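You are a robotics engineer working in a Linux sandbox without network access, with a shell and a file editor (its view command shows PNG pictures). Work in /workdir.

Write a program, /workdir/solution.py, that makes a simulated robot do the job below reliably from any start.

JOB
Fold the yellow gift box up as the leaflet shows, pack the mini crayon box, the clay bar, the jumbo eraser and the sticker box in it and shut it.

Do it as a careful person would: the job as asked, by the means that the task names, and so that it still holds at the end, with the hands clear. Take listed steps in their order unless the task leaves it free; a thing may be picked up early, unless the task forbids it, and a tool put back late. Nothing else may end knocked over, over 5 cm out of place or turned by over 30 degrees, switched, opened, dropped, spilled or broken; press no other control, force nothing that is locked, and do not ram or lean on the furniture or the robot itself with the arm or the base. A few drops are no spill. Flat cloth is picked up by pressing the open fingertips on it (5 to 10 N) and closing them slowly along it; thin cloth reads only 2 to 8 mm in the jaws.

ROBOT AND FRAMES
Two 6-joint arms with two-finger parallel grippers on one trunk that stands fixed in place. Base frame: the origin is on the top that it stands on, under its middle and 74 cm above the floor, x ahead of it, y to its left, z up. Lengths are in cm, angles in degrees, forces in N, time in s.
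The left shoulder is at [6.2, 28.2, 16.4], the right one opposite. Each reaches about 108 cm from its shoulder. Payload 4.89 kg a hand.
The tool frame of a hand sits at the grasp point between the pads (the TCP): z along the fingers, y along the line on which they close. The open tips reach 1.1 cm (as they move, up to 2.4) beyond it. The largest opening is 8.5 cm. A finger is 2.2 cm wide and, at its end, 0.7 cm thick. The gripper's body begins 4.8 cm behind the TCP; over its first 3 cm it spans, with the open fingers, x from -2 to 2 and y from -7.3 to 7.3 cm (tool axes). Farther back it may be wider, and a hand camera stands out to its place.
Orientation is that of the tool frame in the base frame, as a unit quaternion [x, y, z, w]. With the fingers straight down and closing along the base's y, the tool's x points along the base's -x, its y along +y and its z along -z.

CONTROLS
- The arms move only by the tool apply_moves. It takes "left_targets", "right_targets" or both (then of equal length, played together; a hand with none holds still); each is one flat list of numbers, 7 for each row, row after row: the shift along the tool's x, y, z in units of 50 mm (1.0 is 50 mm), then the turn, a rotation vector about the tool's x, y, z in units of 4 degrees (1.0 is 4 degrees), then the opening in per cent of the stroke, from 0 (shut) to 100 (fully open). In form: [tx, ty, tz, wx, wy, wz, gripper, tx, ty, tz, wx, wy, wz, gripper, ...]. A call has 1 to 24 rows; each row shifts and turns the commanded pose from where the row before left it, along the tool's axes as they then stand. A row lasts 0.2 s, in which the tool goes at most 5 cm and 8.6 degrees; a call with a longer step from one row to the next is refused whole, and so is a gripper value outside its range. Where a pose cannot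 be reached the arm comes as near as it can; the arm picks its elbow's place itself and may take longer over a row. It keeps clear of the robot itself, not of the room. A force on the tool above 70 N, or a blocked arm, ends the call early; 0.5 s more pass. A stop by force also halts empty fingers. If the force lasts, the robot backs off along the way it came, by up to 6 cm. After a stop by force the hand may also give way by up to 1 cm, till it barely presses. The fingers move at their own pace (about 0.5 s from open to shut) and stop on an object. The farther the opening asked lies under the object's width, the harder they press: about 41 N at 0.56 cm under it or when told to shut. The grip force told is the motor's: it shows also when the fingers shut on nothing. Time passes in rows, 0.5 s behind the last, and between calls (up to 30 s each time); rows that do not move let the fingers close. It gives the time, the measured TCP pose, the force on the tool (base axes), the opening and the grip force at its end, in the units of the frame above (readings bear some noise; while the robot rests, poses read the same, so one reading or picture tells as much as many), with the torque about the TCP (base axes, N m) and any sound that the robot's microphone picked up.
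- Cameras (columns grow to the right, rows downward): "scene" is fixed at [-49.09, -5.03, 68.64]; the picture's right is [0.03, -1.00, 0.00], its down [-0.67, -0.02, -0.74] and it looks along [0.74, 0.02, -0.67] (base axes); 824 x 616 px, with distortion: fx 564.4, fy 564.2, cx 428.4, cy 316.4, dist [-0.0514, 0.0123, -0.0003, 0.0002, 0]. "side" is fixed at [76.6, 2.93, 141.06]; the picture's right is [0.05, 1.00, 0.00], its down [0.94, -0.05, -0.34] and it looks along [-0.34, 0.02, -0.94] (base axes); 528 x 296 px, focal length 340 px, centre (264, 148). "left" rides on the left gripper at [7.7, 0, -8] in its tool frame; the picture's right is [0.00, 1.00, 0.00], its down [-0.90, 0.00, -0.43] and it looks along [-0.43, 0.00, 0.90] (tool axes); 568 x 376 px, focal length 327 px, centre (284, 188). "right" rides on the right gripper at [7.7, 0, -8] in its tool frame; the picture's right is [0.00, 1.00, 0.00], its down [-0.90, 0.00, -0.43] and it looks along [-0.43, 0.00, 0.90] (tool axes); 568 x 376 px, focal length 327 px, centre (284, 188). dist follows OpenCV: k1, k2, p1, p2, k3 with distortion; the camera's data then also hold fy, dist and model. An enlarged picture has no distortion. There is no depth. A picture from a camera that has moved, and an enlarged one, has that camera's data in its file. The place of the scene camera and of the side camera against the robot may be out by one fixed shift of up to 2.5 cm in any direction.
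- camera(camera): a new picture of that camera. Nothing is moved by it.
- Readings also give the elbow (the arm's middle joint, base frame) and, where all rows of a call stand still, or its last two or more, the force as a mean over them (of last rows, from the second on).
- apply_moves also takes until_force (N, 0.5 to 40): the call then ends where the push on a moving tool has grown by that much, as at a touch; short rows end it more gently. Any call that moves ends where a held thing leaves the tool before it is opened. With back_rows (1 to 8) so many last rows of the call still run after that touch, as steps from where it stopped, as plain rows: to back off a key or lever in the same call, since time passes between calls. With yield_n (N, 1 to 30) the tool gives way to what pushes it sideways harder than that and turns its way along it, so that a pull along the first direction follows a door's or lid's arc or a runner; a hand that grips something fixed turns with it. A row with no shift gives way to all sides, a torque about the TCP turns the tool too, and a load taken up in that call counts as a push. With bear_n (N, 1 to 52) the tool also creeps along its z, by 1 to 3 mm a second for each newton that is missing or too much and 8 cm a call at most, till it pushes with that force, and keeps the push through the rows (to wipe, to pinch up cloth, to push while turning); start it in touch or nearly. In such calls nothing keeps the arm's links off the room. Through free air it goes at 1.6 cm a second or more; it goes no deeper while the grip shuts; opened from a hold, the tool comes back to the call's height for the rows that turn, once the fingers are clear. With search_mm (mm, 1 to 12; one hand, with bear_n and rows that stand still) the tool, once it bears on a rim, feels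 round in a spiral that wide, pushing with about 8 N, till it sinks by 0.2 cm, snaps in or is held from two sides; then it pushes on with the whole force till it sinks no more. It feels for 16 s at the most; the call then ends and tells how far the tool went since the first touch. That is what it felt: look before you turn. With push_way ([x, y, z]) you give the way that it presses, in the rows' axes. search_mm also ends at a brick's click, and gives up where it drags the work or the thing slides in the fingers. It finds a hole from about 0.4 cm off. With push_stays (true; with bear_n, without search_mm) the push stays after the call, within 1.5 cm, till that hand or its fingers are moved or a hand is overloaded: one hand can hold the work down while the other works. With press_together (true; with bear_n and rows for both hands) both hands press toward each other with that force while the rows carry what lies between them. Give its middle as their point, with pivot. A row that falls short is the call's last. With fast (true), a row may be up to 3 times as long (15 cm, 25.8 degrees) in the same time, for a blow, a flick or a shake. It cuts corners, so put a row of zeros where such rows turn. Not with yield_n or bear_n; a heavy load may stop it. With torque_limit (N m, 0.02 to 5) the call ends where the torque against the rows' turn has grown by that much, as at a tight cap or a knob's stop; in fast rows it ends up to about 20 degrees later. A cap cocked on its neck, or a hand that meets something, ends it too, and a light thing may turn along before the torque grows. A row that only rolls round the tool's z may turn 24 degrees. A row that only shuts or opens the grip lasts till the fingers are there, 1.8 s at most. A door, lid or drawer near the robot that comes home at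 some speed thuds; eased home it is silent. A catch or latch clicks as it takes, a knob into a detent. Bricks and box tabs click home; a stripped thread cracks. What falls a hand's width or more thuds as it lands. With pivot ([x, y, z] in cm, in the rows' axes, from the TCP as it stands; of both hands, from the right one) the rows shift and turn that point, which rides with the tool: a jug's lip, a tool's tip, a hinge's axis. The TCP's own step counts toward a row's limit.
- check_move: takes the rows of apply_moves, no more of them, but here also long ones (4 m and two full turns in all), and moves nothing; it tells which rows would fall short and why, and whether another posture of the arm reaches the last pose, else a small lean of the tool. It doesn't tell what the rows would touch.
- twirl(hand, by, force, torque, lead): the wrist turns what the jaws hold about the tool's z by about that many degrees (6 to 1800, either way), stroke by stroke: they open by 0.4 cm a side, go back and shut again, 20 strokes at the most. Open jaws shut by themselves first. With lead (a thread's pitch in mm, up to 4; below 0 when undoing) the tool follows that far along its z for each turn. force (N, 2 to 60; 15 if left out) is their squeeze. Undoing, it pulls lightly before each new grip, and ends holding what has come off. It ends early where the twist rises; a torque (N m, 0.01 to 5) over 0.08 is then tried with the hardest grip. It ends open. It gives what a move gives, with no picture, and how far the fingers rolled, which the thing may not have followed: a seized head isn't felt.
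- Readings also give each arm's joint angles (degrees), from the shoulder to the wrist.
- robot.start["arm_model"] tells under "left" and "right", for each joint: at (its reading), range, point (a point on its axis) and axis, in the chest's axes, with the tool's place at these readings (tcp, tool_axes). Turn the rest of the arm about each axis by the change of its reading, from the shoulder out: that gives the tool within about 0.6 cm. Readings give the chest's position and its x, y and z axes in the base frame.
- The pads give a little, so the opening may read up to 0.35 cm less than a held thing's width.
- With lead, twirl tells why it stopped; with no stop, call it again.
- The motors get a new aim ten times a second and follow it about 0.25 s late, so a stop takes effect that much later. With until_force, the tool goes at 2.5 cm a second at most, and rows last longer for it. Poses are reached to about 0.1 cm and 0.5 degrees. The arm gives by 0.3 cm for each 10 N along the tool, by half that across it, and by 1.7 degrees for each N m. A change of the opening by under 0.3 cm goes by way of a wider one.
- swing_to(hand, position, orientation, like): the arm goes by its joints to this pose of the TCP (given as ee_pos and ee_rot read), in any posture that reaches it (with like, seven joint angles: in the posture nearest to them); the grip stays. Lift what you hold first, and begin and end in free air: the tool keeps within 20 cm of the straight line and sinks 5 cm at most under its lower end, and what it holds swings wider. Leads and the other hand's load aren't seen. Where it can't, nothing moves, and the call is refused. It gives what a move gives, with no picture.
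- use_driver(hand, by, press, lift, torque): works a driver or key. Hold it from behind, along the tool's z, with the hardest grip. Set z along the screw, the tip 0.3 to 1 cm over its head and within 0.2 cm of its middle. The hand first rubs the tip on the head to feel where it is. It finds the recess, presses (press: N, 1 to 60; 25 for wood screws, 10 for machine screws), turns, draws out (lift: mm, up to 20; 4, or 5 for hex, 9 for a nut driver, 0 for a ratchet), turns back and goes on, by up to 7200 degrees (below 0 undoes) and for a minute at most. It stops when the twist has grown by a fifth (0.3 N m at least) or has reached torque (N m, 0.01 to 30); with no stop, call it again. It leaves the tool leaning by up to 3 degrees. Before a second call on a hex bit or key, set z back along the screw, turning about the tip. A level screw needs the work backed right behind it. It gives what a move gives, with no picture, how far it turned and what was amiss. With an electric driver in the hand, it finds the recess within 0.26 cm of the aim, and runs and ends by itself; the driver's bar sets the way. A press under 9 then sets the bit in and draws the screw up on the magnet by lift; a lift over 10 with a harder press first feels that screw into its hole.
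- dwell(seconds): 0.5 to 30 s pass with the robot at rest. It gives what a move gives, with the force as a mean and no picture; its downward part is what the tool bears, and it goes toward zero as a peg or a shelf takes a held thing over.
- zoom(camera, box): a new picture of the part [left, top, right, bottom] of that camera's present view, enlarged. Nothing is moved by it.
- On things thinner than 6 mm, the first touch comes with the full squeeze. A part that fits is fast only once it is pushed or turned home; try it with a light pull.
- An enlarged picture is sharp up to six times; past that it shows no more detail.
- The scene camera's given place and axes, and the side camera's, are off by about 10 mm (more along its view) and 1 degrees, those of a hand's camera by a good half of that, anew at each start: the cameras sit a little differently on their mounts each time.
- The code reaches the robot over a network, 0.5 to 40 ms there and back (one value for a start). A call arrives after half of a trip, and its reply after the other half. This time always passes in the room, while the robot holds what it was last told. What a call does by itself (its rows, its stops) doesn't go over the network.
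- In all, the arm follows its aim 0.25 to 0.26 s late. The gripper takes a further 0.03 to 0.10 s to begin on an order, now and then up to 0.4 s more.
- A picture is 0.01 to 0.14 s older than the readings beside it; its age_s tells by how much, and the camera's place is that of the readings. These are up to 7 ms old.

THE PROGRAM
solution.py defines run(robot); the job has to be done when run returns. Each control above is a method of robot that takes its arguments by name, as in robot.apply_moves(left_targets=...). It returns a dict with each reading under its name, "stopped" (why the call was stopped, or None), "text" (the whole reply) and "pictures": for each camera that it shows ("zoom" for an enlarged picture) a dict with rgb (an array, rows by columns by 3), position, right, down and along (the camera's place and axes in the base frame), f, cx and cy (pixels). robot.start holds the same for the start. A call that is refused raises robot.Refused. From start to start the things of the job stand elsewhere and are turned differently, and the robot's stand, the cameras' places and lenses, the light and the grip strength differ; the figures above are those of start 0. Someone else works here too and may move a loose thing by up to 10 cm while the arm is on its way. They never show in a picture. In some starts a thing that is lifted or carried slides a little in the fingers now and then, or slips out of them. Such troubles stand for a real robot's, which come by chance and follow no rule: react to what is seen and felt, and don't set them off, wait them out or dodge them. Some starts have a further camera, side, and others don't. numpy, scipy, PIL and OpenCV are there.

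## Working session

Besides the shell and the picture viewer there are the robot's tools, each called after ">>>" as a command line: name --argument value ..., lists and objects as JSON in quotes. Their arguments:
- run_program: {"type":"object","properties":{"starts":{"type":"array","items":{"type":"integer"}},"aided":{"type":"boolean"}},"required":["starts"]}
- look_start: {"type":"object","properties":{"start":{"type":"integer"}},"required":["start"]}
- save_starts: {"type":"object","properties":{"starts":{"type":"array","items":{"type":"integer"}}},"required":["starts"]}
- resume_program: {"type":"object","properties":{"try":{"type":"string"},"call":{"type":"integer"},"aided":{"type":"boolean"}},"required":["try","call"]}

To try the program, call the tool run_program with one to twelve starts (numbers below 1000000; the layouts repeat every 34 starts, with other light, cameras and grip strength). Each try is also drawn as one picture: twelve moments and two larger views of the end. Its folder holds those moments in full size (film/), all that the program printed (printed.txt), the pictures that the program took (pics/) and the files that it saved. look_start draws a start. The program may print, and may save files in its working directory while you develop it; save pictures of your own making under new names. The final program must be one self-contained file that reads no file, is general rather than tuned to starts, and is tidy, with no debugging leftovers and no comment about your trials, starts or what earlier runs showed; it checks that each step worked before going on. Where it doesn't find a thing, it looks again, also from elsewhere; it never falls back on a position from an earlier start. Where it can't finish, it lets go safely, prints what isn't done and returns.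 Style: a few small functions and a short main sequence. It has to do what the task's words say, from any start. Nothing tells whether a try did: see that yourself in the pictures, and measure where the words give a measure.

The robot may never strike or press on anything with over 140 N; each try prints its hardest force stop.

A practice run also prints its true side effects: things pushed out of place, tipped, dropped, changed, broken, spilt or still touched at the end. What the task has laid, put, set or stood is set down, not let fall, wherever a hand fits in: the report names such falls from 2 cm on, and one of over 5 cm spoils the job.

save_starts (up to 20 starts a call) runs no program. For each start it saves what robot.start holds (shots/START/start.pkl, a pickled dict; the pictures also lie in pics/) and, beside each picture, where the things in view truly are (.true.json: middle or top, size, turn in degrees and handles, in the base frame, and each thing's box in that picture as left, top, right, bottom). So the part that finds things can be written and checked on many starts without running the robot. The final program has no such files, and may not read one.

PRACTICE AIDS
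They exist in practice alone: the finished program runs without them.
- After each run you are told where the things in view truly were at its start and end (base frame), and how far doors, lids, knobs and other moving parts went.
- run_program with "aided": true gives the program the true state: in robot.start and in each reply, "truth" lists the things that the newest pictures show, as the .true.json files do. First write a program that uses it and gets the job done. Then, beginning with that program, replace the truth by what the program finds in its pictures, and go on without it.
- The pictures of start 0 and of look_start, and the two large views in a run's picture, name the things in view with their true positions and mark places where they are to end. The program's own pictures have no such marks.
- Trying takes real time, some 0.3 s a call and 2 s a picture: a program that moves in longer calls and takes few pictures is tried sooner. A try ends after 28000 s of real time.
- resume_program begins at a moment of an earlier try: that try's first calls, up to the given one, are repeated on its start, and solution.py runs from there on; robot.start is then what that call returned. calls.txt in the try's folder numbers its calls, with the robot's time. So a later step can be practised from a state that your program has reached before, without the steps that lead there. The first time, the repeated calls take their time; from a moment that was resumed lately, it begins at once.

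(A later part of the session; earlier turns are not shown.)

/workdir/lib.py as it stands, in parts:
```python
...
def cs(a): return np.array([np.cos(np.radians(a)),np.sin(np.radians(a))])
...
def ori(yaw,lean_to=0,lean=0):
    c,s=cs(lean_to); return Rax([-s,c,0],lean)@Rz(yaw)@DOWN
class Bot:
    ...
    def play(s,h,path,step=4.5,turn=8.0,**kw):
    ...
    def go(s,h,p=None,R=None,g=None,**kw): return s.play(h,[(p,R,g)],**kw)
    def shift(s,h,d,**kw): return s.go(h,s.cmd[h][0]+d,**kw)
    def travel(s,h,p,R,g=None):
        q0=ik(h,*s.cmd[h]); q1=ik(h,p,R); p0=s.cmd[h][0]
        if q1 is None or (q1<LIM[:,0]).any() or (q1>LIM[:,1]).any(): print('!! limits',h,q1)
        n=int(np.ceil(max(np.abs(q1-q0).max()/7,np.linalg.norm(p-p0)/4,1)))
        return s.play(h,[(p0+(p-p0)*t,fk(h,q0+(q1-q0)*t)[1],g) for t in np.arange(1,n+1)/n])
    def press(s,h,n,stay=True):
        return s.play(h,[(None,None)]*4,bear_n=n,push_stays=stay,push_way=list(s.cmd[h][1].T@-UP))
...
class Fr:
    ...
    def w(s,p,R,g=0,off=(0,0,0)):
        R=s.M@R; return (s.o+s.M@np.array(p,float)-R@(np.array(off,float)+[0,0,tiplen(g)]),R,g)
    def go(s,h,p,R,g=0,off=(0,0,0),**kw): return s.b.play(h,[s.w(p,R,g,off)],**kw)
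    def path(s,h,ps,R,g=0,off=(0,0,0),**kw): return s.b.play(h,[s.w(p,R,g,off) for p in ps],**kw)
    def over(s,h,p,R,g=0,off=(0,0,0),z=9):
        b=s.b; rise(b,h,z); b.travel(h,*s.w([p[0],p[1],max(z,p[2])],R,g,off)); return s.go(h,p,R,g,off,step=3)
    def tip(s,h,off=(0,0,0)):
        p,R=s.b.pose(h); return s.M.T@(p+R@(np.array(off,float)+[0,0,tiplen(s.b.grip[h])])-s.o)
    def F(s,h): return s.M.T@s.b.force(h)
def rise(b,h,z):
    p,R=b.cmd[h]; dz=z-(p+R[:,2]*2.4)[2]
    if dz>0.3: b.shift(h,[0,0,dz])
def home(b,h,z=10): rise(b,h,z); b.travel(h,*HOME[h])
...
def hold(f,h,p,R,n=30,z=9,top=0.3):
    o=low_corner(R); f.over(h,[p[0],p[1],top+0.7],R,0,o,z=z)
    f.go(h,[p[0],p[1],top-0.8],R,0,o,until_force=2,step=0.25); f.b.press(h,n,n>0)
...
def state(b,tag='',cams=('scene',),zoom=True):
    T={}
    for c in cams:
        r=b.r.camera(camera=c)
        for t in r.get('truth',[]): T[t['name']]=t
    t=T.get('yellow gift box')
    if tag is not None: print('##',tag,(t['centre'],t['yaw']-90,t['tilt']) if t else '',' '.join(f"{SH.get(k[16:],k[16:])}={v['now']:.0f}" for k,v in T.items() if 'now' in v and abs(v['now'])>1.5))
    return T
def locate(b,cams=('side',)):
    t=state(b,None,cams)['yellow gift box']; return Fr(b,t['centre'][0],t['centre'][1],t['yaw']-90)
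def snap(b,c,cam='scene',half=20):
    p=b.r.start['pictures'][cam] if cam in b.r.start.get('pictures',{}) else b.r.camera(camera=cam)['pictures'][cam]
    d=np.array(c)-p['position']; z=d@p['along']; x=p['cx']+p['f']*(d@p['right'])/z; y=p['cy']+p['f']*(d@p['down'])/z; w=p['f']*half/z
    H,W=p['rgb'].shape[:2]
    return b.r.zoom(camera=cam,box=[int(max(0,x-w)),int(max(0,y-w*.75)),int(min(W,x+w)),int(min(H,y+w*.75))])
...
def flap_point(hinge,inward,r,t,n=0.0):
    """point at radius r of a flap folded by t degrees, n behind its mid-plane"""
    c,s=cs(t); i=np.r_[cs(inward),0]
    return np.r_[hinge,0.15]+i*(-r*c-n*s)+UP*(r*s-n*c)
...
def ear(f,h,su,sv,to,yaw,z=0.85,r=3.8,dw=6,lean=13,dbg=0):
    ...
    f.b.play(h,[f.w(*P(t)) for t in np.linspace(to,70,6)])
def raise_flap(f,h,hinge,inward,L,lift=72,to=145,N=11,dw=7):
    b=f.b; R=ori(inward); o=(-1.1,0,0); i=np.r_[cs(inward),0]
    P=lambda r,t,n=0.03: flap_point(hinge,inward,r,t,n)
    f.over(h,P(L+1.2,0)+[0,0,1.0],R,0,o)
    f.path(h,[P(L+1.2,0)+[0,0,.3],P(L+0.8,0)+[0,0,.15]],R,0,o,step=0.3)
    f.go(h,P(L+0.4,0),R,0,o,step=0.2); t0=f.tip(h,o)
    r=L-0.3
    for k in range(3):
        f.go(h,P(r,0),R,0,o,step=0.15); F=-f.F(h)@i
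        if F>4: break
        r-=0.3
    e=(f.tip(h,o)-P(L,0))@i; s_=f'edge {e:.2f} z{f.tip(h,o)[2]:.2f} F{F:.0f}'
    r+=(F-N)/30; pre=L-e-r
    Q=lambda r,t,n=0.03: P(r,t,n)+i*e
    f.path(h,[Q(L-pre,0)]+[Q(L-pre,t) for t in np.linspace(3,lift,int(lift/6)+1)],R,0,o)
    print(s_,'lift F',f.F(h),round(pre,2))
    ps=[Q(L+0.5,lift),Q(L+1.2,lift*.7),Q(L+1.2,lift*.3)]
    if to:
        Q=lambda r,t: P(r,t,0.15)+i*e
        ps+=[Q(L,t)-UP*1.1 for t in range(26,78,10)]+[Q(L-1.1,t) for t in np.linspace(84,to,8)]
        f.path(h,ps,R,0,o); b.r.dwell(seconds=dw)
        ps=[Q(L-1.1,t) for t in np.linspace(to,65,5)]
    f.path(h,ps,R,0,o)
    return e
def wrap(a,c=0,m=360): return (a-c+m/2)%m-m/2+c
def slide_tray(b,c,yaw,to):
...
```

>>> resume_program --try "032_start0" --call 299 --aided true

```text
start 0: the program ran to its end; ended at 351 s after 81 calls; force stops 0; side effects: kit tray was pushed out of place; kit box roll is still touched; picture: runs/033_start0/film.png
truly, at the start (base frame, cm): yellow gift box middle [23.7, 21.0, 0.2], turned 111.0 degrees; mini crayon box middle [53.6, -15.7, 1.3], turned -178.0 degrees; yellow gift box inside top [23.5, 21.0, 0.3], turned 111.0 degrees; clay bar middle [44.6, -16.0, 1.3], turned -178.0 degrees; jumbo eraser middle [53.3, -8.0, 1.2], turned -178.0 degrees; sticker box middle [44.3, -8.3, 1.3], turned -178.0 degrees; yellow gift box inner wall middle [37.7, 26.3, 0.2], turned to -0.0 degrees (shut 90.0, open 0.0); yellow gift box wall top middle [35.2, 25.4, 0.2], turned to -0.0 degrees (shut 90.0, open 0.0); yellow gift box front wall middle [32.6, 24.4, 0.2], turned to -0.0 degrees (shut 90.0, open 0.0); yellow gift box left front ear middle [36.7, 14.1, 0.2], turned to -0.0 degrees (shut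 90.0, open 0.0); blue goods tray middle [48.9, -12.2, 0.6], turned -178.0 degrees; yellow gift box right front ear middle [28.9, 34.8, 0.2], turned to -0.0 degrees (shut 90.0, open 0.0)
truly, at the end (base frame, cm): yellow gift box middle [30.5, 6.4, 0.2], turned 111.0 degrees; mini crayon box middle [38.6, -28.6, 1.3], turned -178.0 degrees; yellow gift box inside top [30.4, 6.4, 0.3], turned 111.0 degrees; clay bar middle [29.6, -28.9, 1.3], turned -178.0 degrees; jumbo eraser middle [38.3, -20.9, 1.2], turned -178.0 degrees; sticker box middle [29.3, -21.2, 1.3], turned -178.0 degrees; yellow gift box wall top middle [36.9, 8.9, 4.9], turned to 95.0 degrees (shut 90.0, open 0.0); yellow gift box inner wall middle [36.6, 8.8, 2.5], turned to 85.0 degrees (shut 90.0, open 0.0); yellow gift box front wall middle [37.2, 9.0, 2.6], turned to 89.5 degrees (shut 90.0, open 0.0); yellow gift box right front ear middle [34.9, 14.2, 2.6], turned to 89.6 degrees (shut 90.0, open 0.0); yellow gift box left front ear middle [39.0, 3.5, 2.6], turned to 89.6 degrees (shut 90.0, open 0.0); yellow gift box right side middle [27.4, 14.5, 2.6], turned to 89.8 degrees (shut 90.0, open 0.0); yellow gift box left side middle [33.6, -1.7, 2.6], turned to 89.8 degrees (shut 90.0, open 0.0); yellow gift box right back ear middle [22.1, 9.6, 2.7], turned to 91.7 degrees (shut 90.0, open 0.0); yellow gift box left back ear middle [26.4, -1.5, 2.7], turned to 91.5 degrees (shut 90.0, open 0.0); yellow gift box back wall middle [21.6, 3.0, 0.2], turned to -0.6 degrees (shut 90.0, open 0.0)
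truly, parts that move: yellow gift box inner wall turns from 90 (shut) to 0 (open) degrees: -0 at the start, -0 to 114.4 on the way, 85 at the end; yellow gift box wall top turns from 90 (shut) to 0 (open) degrees: -0 at the start, -0 to 96.4 on the way, 95 at the end; yellow gift box front wall turns from 90 (shut) to 0 (open) degrees: -0 at the start, -0 to 90.5 on the way, 89.5 at the end; yellow gift box left front ear turns from 90 (shut) to 0 (open) degrees: -0 at the start, -0 to 90 on the way, 89.6 at the end; yellow gift box right front ear turns from 90 (shut) to 0 (open) degrees: -0 at the start, -0 to 89.6 on the way, 89.6 at the end; yellow gift box back wall turns from 90 (shut) to 0 (open) degrees: 0.5 at the start, -1.7 to 1.4 on the way, -0.6 at the end; yellow gift box right back ear turns from 90 (shut) to 0 (open) degrees: -1.3 at the start, -1.3 to 156.4 on the way, 91.7 at the end; yellow gift box left back ear turns from 90 (shut) to 0 (open) degrees: -1.2 at the start, -1.2 to 156.4 on the way, 91.5 at the end
## touch [-0.36  0.46 -0.9 ] [6.74 4.48 5.26] ([30.4, 6.5, 0.1], 21.0, 0) T=76 I=103 F=90 Rs=89 Ls=89 Lfe=90
!! left t289 ['heard: click, click', ['heard: click, click']]
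## 8 [-1.95  3.    8.5 ] [6.77 4.44 5.2 ] ([30.4, 6.5, 0.1], 21.0, 0) T=80 I=99 F=90 Rs=89 Ls=89 Lfe=90
## 16 [-2.86  3.99 16.3 ] [6.77 4.44 5.17] ([30.4, 6.5, 0.1], 21.0, 0) T=81 I=98 F=90 Rs=89 Ls=89 Lfe=90
## 25 [-3.94  5.37 24.4 ] [6.78 4.43 5.09] ([30.4, 6.5, 0.1], 21.0, 0) T=86 I=93 F=89 Rs=89 Ls=89 Lfe=90
_finger_force: 33.1
right_joint angles: [61.3, 23.7, 0.0, 134.5, 183.0, 109.2, -53.4]
right_elbow: [13.72, -26.92, 55.38]
left joints allow a turn about the tool's z of: [40.0, -300.0]
chest position: [-0.03, -0.01, 16.39]
chest axes: [[1.0, 0.0, 0.0005], [0.0, 1.0, 0.0001], [-0.0005, -0.0001, 1.0]]
## up [-0.47  0.18  0.4 ] [6.81 4.56 6.12] ([30.4, 6.5, 0.1], 21.0, 0) T=86 I=93 F=89 Rs=89 Ls=89 Lfe=90
## touch [-0.31 -0.52  0.6 ] [ 6.85 -4.49  5.14] ([30.4, 6.5, 0.1], 21.0, 0) Lfe=90 T=86 I=93 F=89 Ls=89 Rs=89
## 8 [-2.82 -1.49  7.4 ] [ 6.85 -4.49  5.12] ([30.4, 6.5, 0.1], 21.0, 0) Lfe=90 T=86 I=93 F=89 Ls=89 Rs=89
## 16 [-3.72  0.36 15.6 ] [ 6.85 -4.49  5.11] ([30.4, 6.5, 0.1], 21.0, 0) Lfe=90 T=86 I=93 F=89 Ls=89 Rs=89
## 25 [-4.98  4.05 24.4 ] [ 6.86 -4.49  5.08] ([30.4, 6.5, 0.1], 21.0, 0) Lfe=90 T=87 I=92 F=89 Ls=89 Rs=89
_finger_force: 33.1
right_joint angles: [61.3, 23.7, 0.0, 134.5, 183.0, 109.2, -53.5]
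right_elbow: [13.72, -26.92, 55.38]
left joints allow a turn about the tool's z of: [50.0, -300.0]
chest position: [-0.03, -0.01, 16.39]
chest axes: [[1.0, 0.0, 0.0005], [0.0, 1.0, 0.0001], [-0.0005, -0.0001, 1.0]]
## up [ 0.27 -0.96 -0.5 ] [ 6.88 -4.33  6.06] ([30.4, 6.5, 0.1], 21.0, 0) T=87 Lfe=90 I=92 F=89 Rs=89 Ls=89
## hold [-1.72  1.94 22.4 ] [ 2.28 -0.05  2.22] ([30.4, 6.5, 0.3], 21.0, 1) T=95 I=85 F=90 Lfe=90 Rs=90 Ls=90
ear F [-0.87 -0.31  0.1 ]
## ear [-0.82  0.1   0.2 ] [-9.39 -5.58  0.77] ([30.5, 6.4, 0.2], 21.0, 1) Lbe=92 T=95 I=85 F=90 Rs=90 Ls=90
ear F [ 0.21 -0.29 -0.6 ]
## ear [-0.17 -0.15 -0.3 ] [-9.3   5.75  0.75] ([30.5, 6.4, 0.2], 21.0, 0) Rbe=92 T=95 I=85 F=90 Rs=90 Ls=90 Lbe=92
```

```bash
cd /workdir
tail -3 runs/033_start0/calls.txt
cat >> lib.py <<'E'
def side_grip(f,tip,pitch,g=0,a=7.6,c=2.0):
    """pose of the right hand on the -v side wall with the tray tipped by tip about the back hinge"""
    co,s=cs(tip); p=[-7.15+a*co-c*s,-8.65,0.15+a*s+c*co]
    return f.w(p,ori(180,0,pitch-tip),g)
def take_side(f,tip,pitch):
    b=f.b; h='right'; p,R,g=side_grip(f,tip,pitch,40); rise(b,h,9+tip/8)
    b.travel(h,p-R[:,2]*8,R,g); b.go(h,p,R,step=2); b.play(h,[side_grip(f,tip,pitch)]*2); print('side gap',b.last[h+'_finger_gap'],f.F(h))
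def leave_side(f):
    b=f.b; h='right'; b.go(h,g=40); b.shift(h,-b.cmd[h][1][:,2]*8)
E
cat > solution.py <<'E'
exec(open('/workdir/lib.py').read())
def run(robot):
    b=Bot(robot); home(b,'left'); f=locate(b)
    def S(t,h='right'): state(b,f"{t} {f.F(h)}",('side','left','right'))
    take_side(f,0,30)
    B=np.array([42,-1.5,-20]); A=np.r_[f.o[:2],f.a]; M=A+np.r_[cs(f.a)*6,0]
    b.play('right',[side_grip(Fr(b,*q),0,30) for q in list(np.linspace(A,M,3))+list(np.linspace(M,B,12))],step=2)
    f=Fr(b,*B); S('moved')
    hold(f,'left',[-19,2],ori(-180,90,25),25); S('hold')
    for t in range(15,91,15):
        b.play('right',[side_grip(f,t-7,30),side_grip(f,t,30)]); S(t)
    robot.dwell(seconds=6); snap(b,f.o,'scene')
    b.play('right',[side_grip(f,t,30) for t in (80,70,60,55)]); leave_side(f); S('rel')
    raise_flap(f,'right',[-19.5,-8.2],90,3.9,to=158); S('w1')
    home(b,'left'); hold(f,'right',[-19,-2],ori(0,-90,25),25)
    raise_flap(f,'left',[-19.5,8.2],-90,3.9,to=158); S('w2','left')
    rise(b,'left',10);hold(f,'right',[-16,-3],ori(0,-90,30),25)
    raise_flap(f,'left',[-25.2,2],0,3.9,to=158); S('tuck','left')
    home(b,'left'); home(b,'right'); S('end'); snap(b,f.o+f.M@[-12,0,0],'scene',25);  snap(b,f.o+f.M@[-12,0,0],'side',25)
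E
```

```text
378 350.6 s zoom
379 350.6 s camera
380 350.6 s zoom
```

>>> resume_program --try "033_start0" --call 377 --aided true

```text
start 0: the program ran to its end; ended at 500 s after 112 calls; force stops 0; side effects: kit tray was pushed out of place; picture: runs/034_start0/film.png
truly, at the start (base frame, cm): yellow gift box middle [23.7, 21.0, 0.2], turned 111.0 degrees; mini crayon box middle [53.6, -15.7, 1.3], turned -178.0 degrees; yellow gift box inside top [23.5, 21.0, 0.3], turned 111.0 degrees; clay bar middle [44.6, -16.0, 1.3], turned -178.0 degrees; jumbo eraser middle [53.3, -8.0, 1.2], turned -178.0 degrees; sticker box middle [44.3, -8.3, 1.3], turned -178.0 degrees; yellow gift box inner wall middle [37.7, 26.3, 0.2], turned to -0.0 degrees (shut 90.0, open 0.0); yellow gift box wall top middle [35.2, 25.4, 0.2], turned to -0.0 degrees (shut 90.0, open 0.0); yellow gift box front wall middle [32.6, 24.4, 0.2], turned to -0.0 degrees (shut 90.0, open 0.0); yellow gift box left front ear middle [36.7, 14.1, 0.2], turned to -0.0 degrees (shut 90.0, open 0.0); blue goods tray middle [48.9, -12.2, 0.6], turned -178.0 degrees; yellow gift box right front ear middle [28.9, 34.8, 0.2], turned to -0.0 degrees (shut 90.0, open 0.0)
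truly, at the end (base frame, cm): yellow gift box middle [40.6, -2.9, 4.6], turned 66.0 degrees; mini crayon box middle [38.6, -28.6, 1.3], turned -178.0 degrees; yellow gift box inside top [40.4, -2.8, 4.6], turned 66.0 degrees; clay bar middle [29.6, -28.9, 1.3], turned -178.0 degrees; jumbo eraser middle [38.3, -20.9, 1.2], turned -178.0 degrees; sticker box middle [29.3, -21.2, 1.3], turned -178.0 degrees; yellow gift box wall top middle [42.8, -3.9, 12.5], turned to 93.4 degrees (shut 90.0, open 0.0); yellow gift box left side middle [35.7, -10.2, 6.5], turned to 89.6 degrees (shut 90.0, open 0.0); yellow gift box front wall middle [44.4, -4.6, 10.9], turned to 89.4 degrees (shut 90.0, open 0.0); yellow gift box inner wall middle [43.9, -4.4, 10.4], turned to 85.7 degrees (shut 90.0, open 0.0); blue goods tray middle [33.9, -25.0, 0.6], turned -178.0 degrees; yellow gift box left back ear middle [31.9, -5.5, 2.3], turned to 90.3 degrees (shut 90.0, open 0.0); yellow gift box right side middle [42.8, 5.6, 6.5], turned to 89.6 degrees (shut 90.0, open 0.0); yellow gift box back wall middle [33.2, 0.4, 0.2], turned to 37.9 degrees (shut 90.0, open 0.0); yellow gift box right lid wing middle [28.8, 13.4, 0.2], turned to 1.4 degrees (shut 90.0, open 0.0); yellow gift box right back ear middle [36.7, 5.4, 2.3], turned to 90.3 degrees (shut 90.0, open 0.0)
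truly, parts that move: yellow gift box inner wall turns from 90 (shut) to 0 (open) degrees: -0 at the start, -0 to 106.8 on the way, 85.7 at the end; yellow gift box wall top turns from 90 (shut) to 0 (open) degrees: -0 at the start, -0 to 95.5 on the way, 93.4 at the end; yellow gift box front wall turns from 90 (shut) to 0 (open) degrees: -0 at the start, -0 to 89.7 on the way, 89.4 at the end; yellow gift box left front ear turns from 90 (shut) to 0 (open) degrees: -0 at the start, -0 to 89.6 on the way, 89.6 at the end; yellow gift box right front ear turns from 90 (shut) to 0 (open) degrees: -0 at the start, -0 to -0 on the way, -0 at the end; yellow gift box back wall turns from 90 (shut) to 0 (open) degrees: 0.2 at the start, -1.7 to 88.9 on the way, 37.9 at the end; yellow gift box right back ear turns from 90 (shut) to 0 (open) degrees: -1.3 at the start, -1.3 to 156.4 on the way, 90.3 at the end; yellow gift box left back ear turns from 90 (shut) to 0 (open) degrees: -1.2 at the start, -1.2 to 156.4 on the way, 90.3 at the end
side gap 0.25 [-0.37 -0.4   1.7 ]
## moved [-0.88  0.96  4.3 ] ([42.0, -1.3, 0.2], -19.0, 0) Ls=90 Lfe=90 Lbe=92 I=85 T=94 F=89 Rbe=92 Rs=90
!! limits left [  24.37  -12.83  142.3   131.5    65.08 -175.18]
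## hold [-0.14 -0.79  0.3 ] ([41.9, -1.3, 0.2], -19.0, 0) Ls=90 Lbe=91 I=85 T=94 F=89 Rbe=92
## 15 [ 2.   -0.23  2.4 ] ([41.7, -1.2, 2.1], -19.0, 15) Ls=90 Lid=2 Lbe=91 B=13 I=85 T=94 F=89 Rbe=91
## 30 [ 3.05 -0.49  2.7 ] ([41.1, -1.0, 3.9], -19.0, 30) Ls=90 Lid=2 Lbe=91 B=28 I=85 T=94 F=89 Rbe=91
## 45 [3.68 1.87 2.5 ] ([40.0, -0.6, 5.3], -19.0, 45) Ls=90 Lid=2 Lbe=91 B=43 I=85 T=94 F=89 Rbe=91
## 60 [4.55 2.4  1.8 ] ([38.6, -0.2, 6.4], -19.0, 59) Ls=90 Lbe=91 B=58 I=85 T=94 Rbe=91 F=89
## 75 [6.17 2.35 1.7 ] ([37.0, 0.4, 7.1], -19.0, 74) Ls=90 Lbe=90 B=74 I=85 T=94 Rbe=91 F=89
## 90 [3.89 2.48 2.8 ] ([35.3, 1.0, 7.3], -19.0, 89) Ls=90 Lbe=90 B=89 I=86 Rbe=90 T=94 F=89
## rel [ 0.33  0.55 -0.1 ] ([40.3, -0.8, 4.9], -19.0, 41) B=41 Rbe=90 Ls=90 Lfe=90 T=94 Lbe=90
edge -0.13 z0.04 F10 lift F [-0.89 -8.95 15.2 ] 0.47
## w1 [ 0.14 -0.38  0.  ] ([40.3, -0.7, 4.9], -20.0, 41) Lw=90 B=41 Rbe=90 Lbe=90 Ls=90 Rs=90 T=94
edge -0.07 z0.18 F17 lift F [0.43 0.58 1.4 ] 0.17
## w2 [ 0.27  0.42 -0.7 ] ([40.3, -0.7, 4.9], -20.0, 41) Lw=90 B=41 Lbe=90 Rbe=90 Rs=90 Ls=90 T=94
edge -0.04 z0.11 F9 lift F [-0.47 -0.17  0.9 ] 0.4
## tuck [-0.18 -0.38  0.1 ] ([40.6, -2.9, 4.6], -24.0, 38) Lw=100 B=38 Lbe=90 Rbe=90 Ls=90 Rs=90 T=93
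## end [-0.49  0.46  0.  ] ([40.6, -2.9, 4.6], -24.0, 38) Lfe=90 T=93 Ls=90 F=89 I=86 Lbe=90 Rs=90 B=38
```

View /workdir/runs/034_start0/film.png

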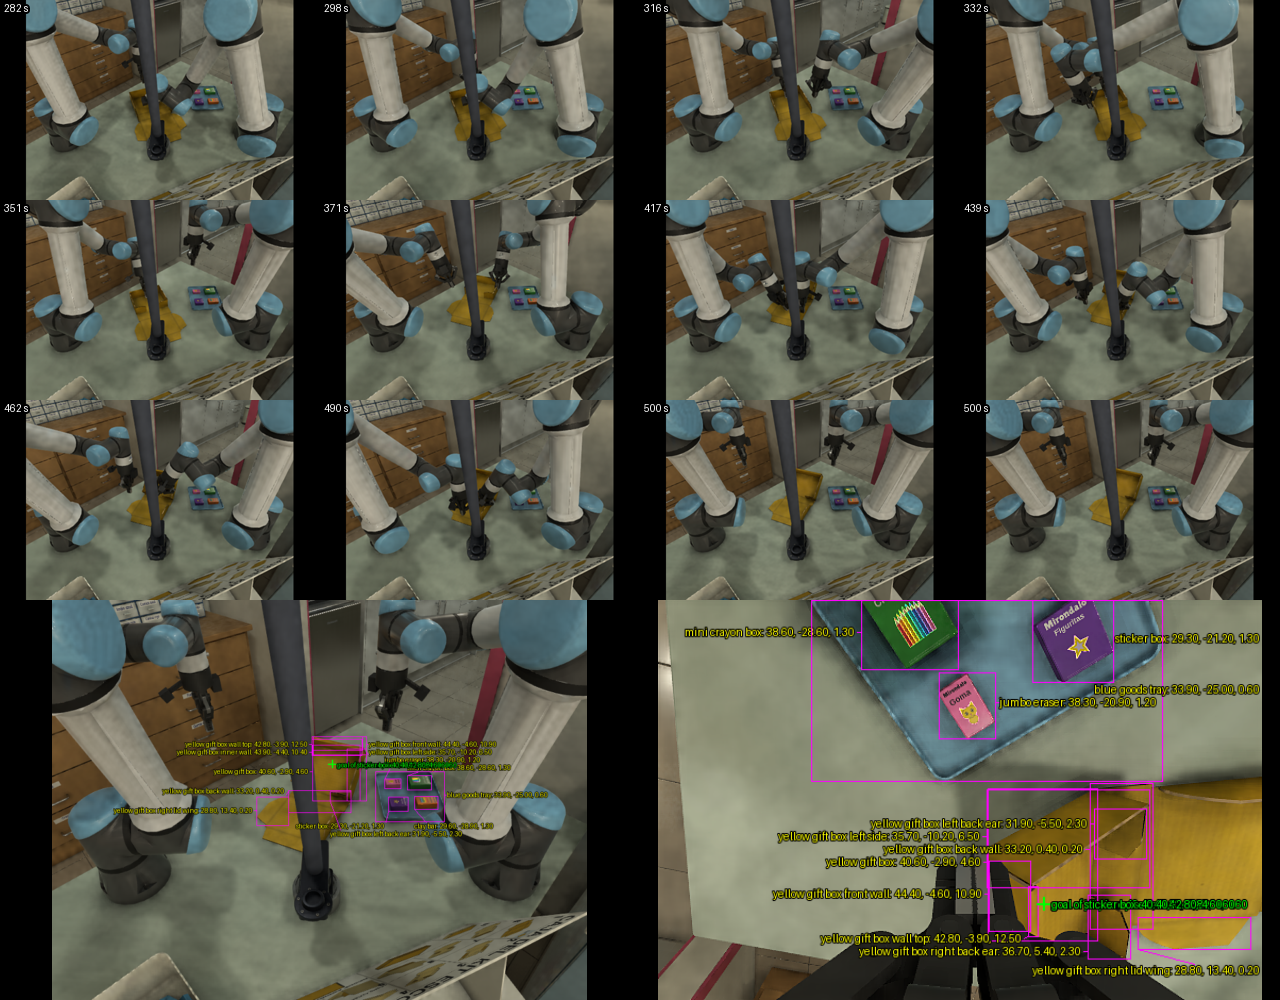

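```bash
cd /workdir && sed -n '378,500p' runs/034_start0/calls.txt | awk '{printf "%s:%s:%s ",$1,$2,substr($4,1,3)}'; ls runs/034_start0/pics | grep png | tail -22 | tr '\n' ' '
```

```text
378:351.5:app 379:353.4:app 380:353.4:cam 381:358.7:app 382:359.6:app 383:360.9:app 384:361.9:app 385:365.8:app 386:365.8:cam 387:365.8:cam 388:365.8:cam 389:371.1:app 390:373.6:app 391:374.7:app 392:376.1:app 393:377.4:app 394:377.5:cam 395:377.5:cam 396:377.5:cam 397:378.5:app 398:378.5:cam 399:378.5:cam 400:378.5:cam 401:379.5:app 402:379.5:cam 403:379.6:cam 404:379.6:cam 405:380.5:app 406:380.5:cam 407:380.5:cam 408:380.5:cam 409:381.4:app 410:381.4:cam 411:381.4:cam 412:381.4:cam 413:382.4:app 414:382.4:cam 415:382.4:cam 416:382.4:cam 417:383.3:app 418:383.3:cam 419:383.3:cam 420:383.3:cam 421:389.8:dwe 422:389.8:cam 423:389.8:zoo 424:391.8:app 425:393.1:app 426:394.0:app 427:394.0:cam 428:394.0:cam 429:394.0:cam 430:397.1:app 431:398.3:app 432:399.8:app 433:400.9:app 434:402.4:app 435:405.7:app 436:409.6:app 437:417.1:dwe 438:418.6:app 439:418.6:cam 440:418.6:cam 441:418.7:cam 442:419.8:app 443:425.1:app 444:427.6:app 445:428.5:app 446:431.6:app 447:432.7:app 448:434.3:app 449:435.6:app 450:438.1:app 451:439.2:app 452:440.7:app 453:441.9:app 454:443.6:app 455:446.9:app 456:450.8:app 457:458.3:dwe 458:459.8:app 459:459.8:cam 460:459.8:cam 461:459.8:cam 462:460.7:app 463:461.6:app 464:462.4:app 465:463.5:app 466:464.4:app 467:465.7:app 468:469.6:app 469:470.7:app 470:472.2:app 471:473.3:app 472:474.8:app 473:478.1:app 474:482.1:app 475:489.6:dwe 476:491.1:app 477:491.1:cam 478:491.1:cam 479:491.1:cam 480:492.0:app 481:495.1:app 482:496.0:app 483:499.8:app 484:499.8:cam 485:499.8:cam 486:499.8:cam 487:499.8:cam 488:499.8:zoo 489:499.8:zoo 463_left.png 464_right.png 466_scene.png 467_zoom.png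 471_side.png 472_left.png 473_right.png 484_side.png 485_left.png 486_right.png 505_side.png 506_left.png 507_right.png 525_side.png 526_left.png 527_right.png 532_side.png 533_left.png 534_right.png 535_scene.png 536_zoom.png 537_zoom.png 
```

```bash
cd /workdir && cat > mont.py <<'E'
import sys
from PIL import Image
d=sys.argv[1]; a=[Image.open(f'runs/{d}/pics/{n}.png').convert('RGB') for n in sys.argv[2:]]
a=[i.resize((int(i.width*376/i.height),376)) for i in a]
n=3; rows=[a[i:i+n] for i in range(0,len(a),n)]
im=Image.new('RGB',(max(sum(i.width for i in r) for r in rows),376*len(rows)))
for k,r in enumerate(rows):
    x=0
    for i in r: im.paste(i,(x,376*k)); x+=i.width
im.save('/tmp/a.png')
E
python3 mont.py 034_start0 485_left 486_right 506_left 507_right 526_left 527_right 536_zoom 537_zoom 467_zoom
```

```text
(no output)
```

View /tmp/a.png

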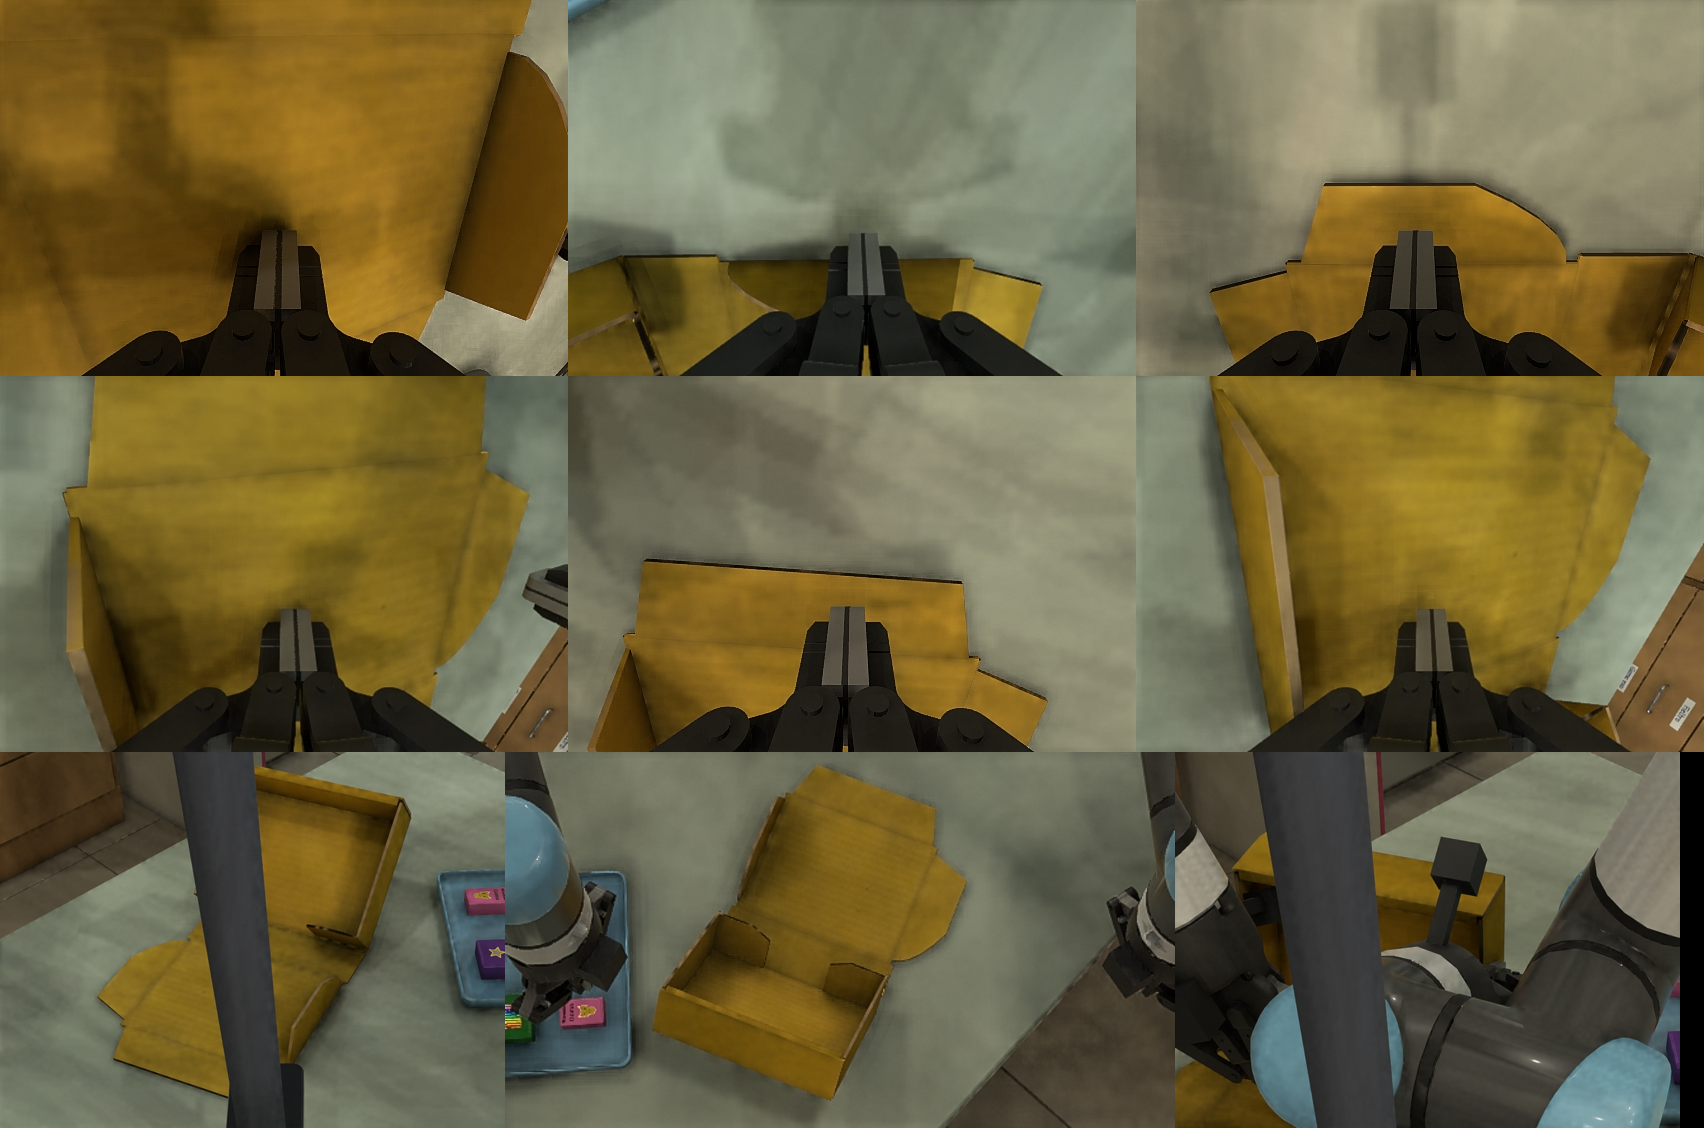

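```bash
cd /workdir && python3 - <<'E'
s=open('lib.py').read()
a=s.index("def raise_flap"); z=s.index("def wrap")
s=s[:a]+'''def raise_flap(f,h,hinge,inward,L,lift=72,to=145,dw=7):
    b=f.b; R=ori(inward); o=(-1.1,0,0); i=np.r_[cs(inward),0]; e=0
    P=lambda r,t,n=0.08: flap_point(hinge,inward,r,t,n)+i*e
    for pre in (0.45,0.55,0.65):
        f.over(h,P(L+1.2,0)+[0,0,1.0],R,0,o,z=9 if pre<.5 else 1)
        f.path(h,[P(L+1.2,0)+[0,0,.3],P(L+0.8,0)+[0,0,.15]],R,0,o,step=0.3)
        f.go(h,P(L+0.4,0),R,0,o,step=0.2)
        for r in L-np.array([.3,.6,.9]):
            f.go(h,P(r,0),R,0,o,step=0.15); F=-f.F(h)@i
            if F>4: break
        e+=(f.tip(h,o)-P(L,0))@i; s_=f'edge {e:.2f} z{f.tip(h,o)[2]:.2f} F{F:.0f}'
        f.path(h,[P(L-pre,0)]+[P(L-pre,t) for t in np.linspace(3,lift,int(lift/6)+1)],R,0,o)
        F=f.F(h); print(s_,'lift F',F,round(pre,2))
        f.path(h,[P(L+0.5,lift),P(L+1.2,lift*.7),P(L+1.2,lift*.3)],R,0,o)
        if np.linalg.norm(F)>4: break
    Q=lambda r,t: P(r,t,0.15)
    f.path(h,[Q(L,t)-UP*1.1 for t in range(26,78,10)]+[Q(L-1.1,t) for t in np.linspace(84,to,8)],R,0,o); b.r.dwell(seconds=dw)
    print('fold F',f.F(h))
    f.path(h,[Q(L-1.1,t) for t in np.linspace(to,65,5)],R,0,o)
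    return e
'''+s[z:]
open('lib.py','w').write(s)
E
cat > solution.py <<'E'
exec(open('/workdir/lib.py').read())
def run(robot):
    b=Bot(robot); f=Fr(b,42,-1.3,-19.5)
    def S(t,h='right'): state(b,f"{t} {f.F(h)}",('side','left','right'))
    home(b,'left'); hold(f,'right',[-17,-2],ori(90,0,20),30); S('hold')
    raise_flap(f,'left',[-21,8.2],-90,3.9,to=160); S('w2','left')
    raise_flap(f,'left',[-25.2,2],0,3.9,to=162); S('tuck','left')
    home(b,'left'); home(b,'right',16); S('end'); snap(b,f.o+f.M@[-12,0,0],'side',25)
    take_side(f,41,30+11); 
    b.play('right',[side_grip(f,t,41-11*(41-t)/41) for t in np.linspace(41,0,8)]); S('down'); leave_side(f); home(b,'right',16); S('rel')
    snap(b,f.o+f.M@[-8,0,5],'scene',25); snap(b,f.o+f.M@[-8,0,5],'side',25)
E
```

```text
(no output)
```

>>> resume_program --try "034_start0" --call 441 --aided true

```text
start 0: the program ran to its end; ended at 508 s after 65 calls; force stops 0; side effects: kit tray was pushed out of place; picture: runs/035_start0/film.png
truly, at the start (base frame, cm): yellow gift box middle [23.7, 21.0, 0.2], turned 111.0 degrees; mini crayon box middle [53.6, -15.7, 1.3], turned -178.0 degrees; yellow gift box inside top [23.5, 21.0, 0.3], turned 111.0 degrees; clay bar middle [44.6, -16.0, 1.3], turned -178.0 degrees; jumbo eraser middle [53.3, -8.0, 1.2], turned -178.0 degrees; sticker box middle [44.3, -8.3, 1.3], turned -178.0 degrees; yellow gift box inner wall middle [37.7, 26.3, 0.2], turned to -0.0 degrees (shut 90.0, open 0.0); yellow gift box wall top middle [35.2, 25.4, 0.2], turned to -0.0 degrees (shut 90.0, open 0.0); yellow gift box front wall middle [32.6, 24.4, 0.2], turned to -0.0 degrees (shut 90.0, open 0.0); yellow gift box left front ear middle [36.7,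 14.1, 0.2], turned to -0.0 degrees (shut 90.0, open 0.0); blue goods tray middle [48.9, -12.2, 0.6], turned -178.0 degrees; yellow gift box right front ear middle [28.9, 34.8, 0.2], turned to -0.0 degrees (shut 90.0, open 0.0)
truly, at the end (base frame, cm): yellow gift box middle [42.3, -1.4, 0.2], turned 71.0 degrees; mini crayon box middle [38.6, -28.6, 1.3], turned -178.0 degrees; yellow gift box inside top [42.2, -1.3, 0.3], turned 71.0 degrees; clay bar middle [29.6, -28.9, 1.3], turned -178.0 degrees; jumbo eraser middle [38.3, -20.9, 1.2], turned -178.0 degrees; sticker box middle [29.3, -21.2, 1.3], turned -178.0 degrees; yellow gift box left side middle [39.5, -9.5, 2.6], turned to 89.9 degrees (shut 90.0, open 0.0); blue goods tray middle [33.9, -25.0, 0.6], turned -178.0 degrees; yellow gift box wall top middle [48.8, -3.7, 4.9], turned to 93.4 degrees (shut 90.0, open 0.0); yellow gift box left lid wing middle [25.5, -4.2, 9.1], turned to 90.1 degrees (shut 90.0, open 0.0); yellow gift box left back ear middle [33.9, -4.7, 2.6], turned to 90.3 degrees (shut 90.0, open 0.0); yellow gift box inner wall middle [48.4, -3.5, 2.5], turned to 85.7 degrees (shut 90.0, open 0.0); yellow gift box front wall middle [49.1, -3.8, 2.6], turned to 89.4 degrees (shut 90.0, open 0.0); yellow gift box right lid wing middle [30.9, 11.2, 9.1], turned to 92.4 degrees (shut 90.0, open 0.0); yellow gift box back wall middle [33.8, 1.6, 1.7], turned to 40.4 degrees (shut 90.0, open 0.0); yellow gift box lid middle [27.3, 3.9, 7.6], turned to -0.0 degrees (shut 90.0, open 0.0)
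truly, parts that move: yellow gift box inner wall turns from 90 (shut) to 0 (open) degrees: -0 at the start, -0 to 85.7 on the way, 85.7 at the end; yellow gift box wall top turns from 90 (shut) to 0 (open) degrees: -0 at the start, -0 to 95 on the way, 93.4 at the end; yellow gift box front wall turns from 90 (shut) to 0 (open) degrees: -0 at the start, -0 to 89.5 on the way, 89.4 at the end; yellow gift box left front ear turns from 90 (shut) to 0 (open) degrees: -0 at the start, -0 to -0 on the way, -0 at the end; yellow gift box right front ear turns from 90 (shut) to 0 (open) degrees: -0 at the start, -0 to -0 on the way, -0 at the end; yellow gift box right side turns from 90 (shut) to 0 (open) degrees: 89.8 at the start, 89.6 to 89.8 on the way, 89.6 at the end; yellow gift box left side turns from 90 (shut) to 0 (open) degrees: 89.8 at the start, 89.6 to 90 on the way, 89.9 at the end; yellow gift box right back ear turns from 90 (shut) to 0 (open) degrees: 91.7 at the start, 90.4 to 91.7 on the way, 90.4 at the end
## hold [-3.51 -8.35 29.5 ] ([40.3, -0.7, 4.9], -20.0, 41) Lw=90 B=41 Lbe=90 Rbe=90 Ls=90 Rs=90 T=94
edge -0.09 z0.15 F14 lift F [-3.38  8.03 10.8 ] 0.45
fold F [-0.09  1.45  2.4 ]
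## w2 [ 0.03  0.22 -0.1 ] ([40.3, -0.7, 4.9], -19.0, 41) Rw=92 Lw=90 B=41 Lbe=90 Rbe=90 Ls=90 Rs=90 T=94
edge -0.12 z0.01 F14 lift F [-6.72 -1.11  8.  ] 0.45
fold F [-0.69 -0.46  2.9 ]
## tuck [ 0.15  0.48 -0.1 ] ([40.4, -0.7, 4.9], -20.0, 41) lid flap=92 Lw=90 B=41 Lbe=90 Rw=92 Rbe=90 Ls=90 Rs=90 T=93
## end [-0.27  0.75 -0.2 ] ([40.4, -0.7, 4.8], -20.0, 41) Ls=90 T=93 F=89 I=86 Lbe=90 Rs=90 B=41 Rw=92 Rbe=90
side gap 0.28 [0.32 0.01 0.1 ]
## down [3.57 0.41 8.6 ] ([42.3, -1.4, 0.6], -19.0, 3) Ls=90 Lbe=90 I=86 T=93 F=89 B=40 Rbe=90 Rs=90 Lw=90
## rel [-0.01  0.63  1.  ] ([42.3, -1.4, 0.2], -19.0, 0) Ls=90 T=93 Lw=90 Lbe=90 I=86 Rw=92 F=89 B=40
```

```bash
cd /workdir
tail -2 runs/035_start0/calls.txt; python3 mont.py 035_start0 $(ls runs/035_start0/pics | grep zoom.png | tail -3 | sed 's/.png//')
```

```text
505 507.9 s camera
506 507.9 s zoom
```

View /tmp/a.png

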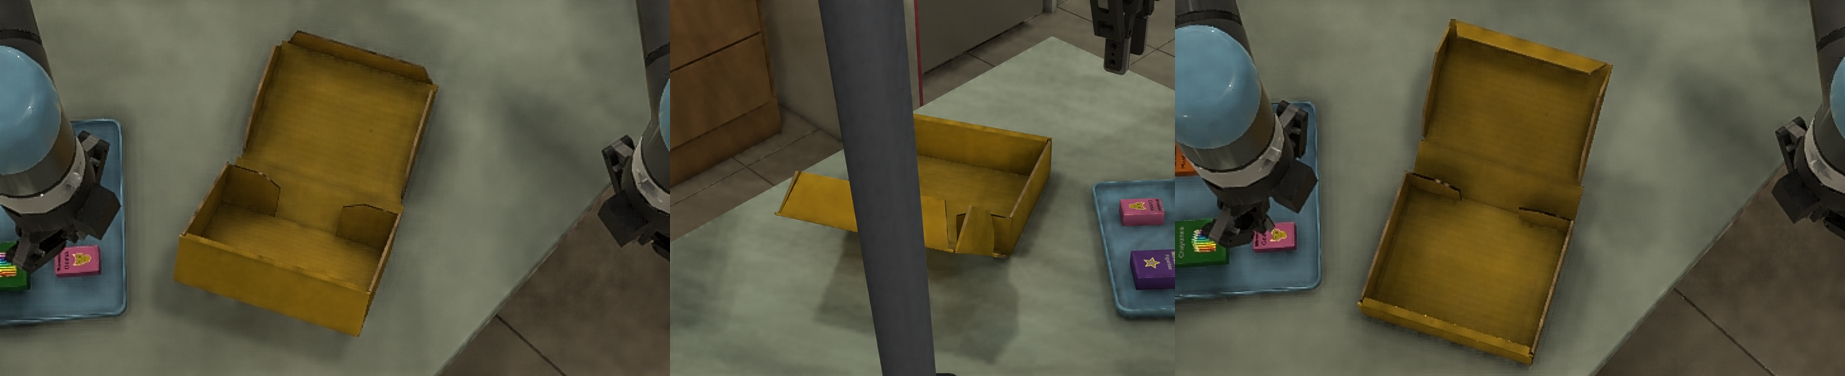

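```bash
cd /workdir && cat >> lib.py <<'E'
def lid_point(B,Ld,d,n=0.15):
    a=B+Ld; return flap_point([-7.15,0],0,4.85,B)+np.array([-d*cs(a)[0]-n*cs(a)[1],0,d*cs(a)[1]-n*cs(a)[0]])
E
cat > solution.py <<'E'
exec(open('/workdir/lib.py').read())
def run(robot):
    b=Bot(robot); f=locate(b); h='left'
    def S(t,h='left'): state(b,f"{t} {f.F(h)} {f.F('right')}",('side','left','right'))
    R=ori(180,0,15); o=(-1.1,0,0)
    f.over('right',[6.1,-3.5,6.2],R,0,o,z=10); f.go('right',[6.1,-3.5,4.5],R,0,o,until_force=2,step=.25); b.press('right',20); print(f.tip('right',o)); S('hold')
    V=np.array([0,3.5,0])
    f.over(h,lid_point(40,0,13.2)+V+[-2,0,-1.8],ori(0),0,o,z=19)
    f.path(h,[lid_point(a-(a-40)*.25,(a-40)*.25,13.2)+V+[0,0,-1.8] for a in np.linspace(40,90,8)],ori(0),0,o); S('up')
    for B,Ld in ((85,22),(90,35),(90,50),(90,60),(90,66),(90,72),(90,78),(90,84),(90,88),(90,90)):
        R=ori(0,180,20*np.clip((Ld-20)/40,0,1)); a=B+Ld
        n=np.array([-cs(a)[1],0,-cs(a)[0]]); oo=(-1.1*np.sign(n@R[:,0]),0,0)
        f.go(h,lid_point(B,Ld,11.3)+V+R@(np.array(o)-oo),R,0,o,step=1); S((B,Ld))
    b.press(h,8,False); S('pressed'); robot.dwell(seconds=8); rise(b,'right',10); S('right off'); rise(b,h,12); S('left off')
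    home(b,'left',16); home(b,'right',16); robot.dwell(seconds=5); S('end')
    snap(b,f.o+f.M@[0,0,5],'scene',15); snap(b,f.o+f.M@[0,0,5],'side',15)
E
```

```text
(no output)
```

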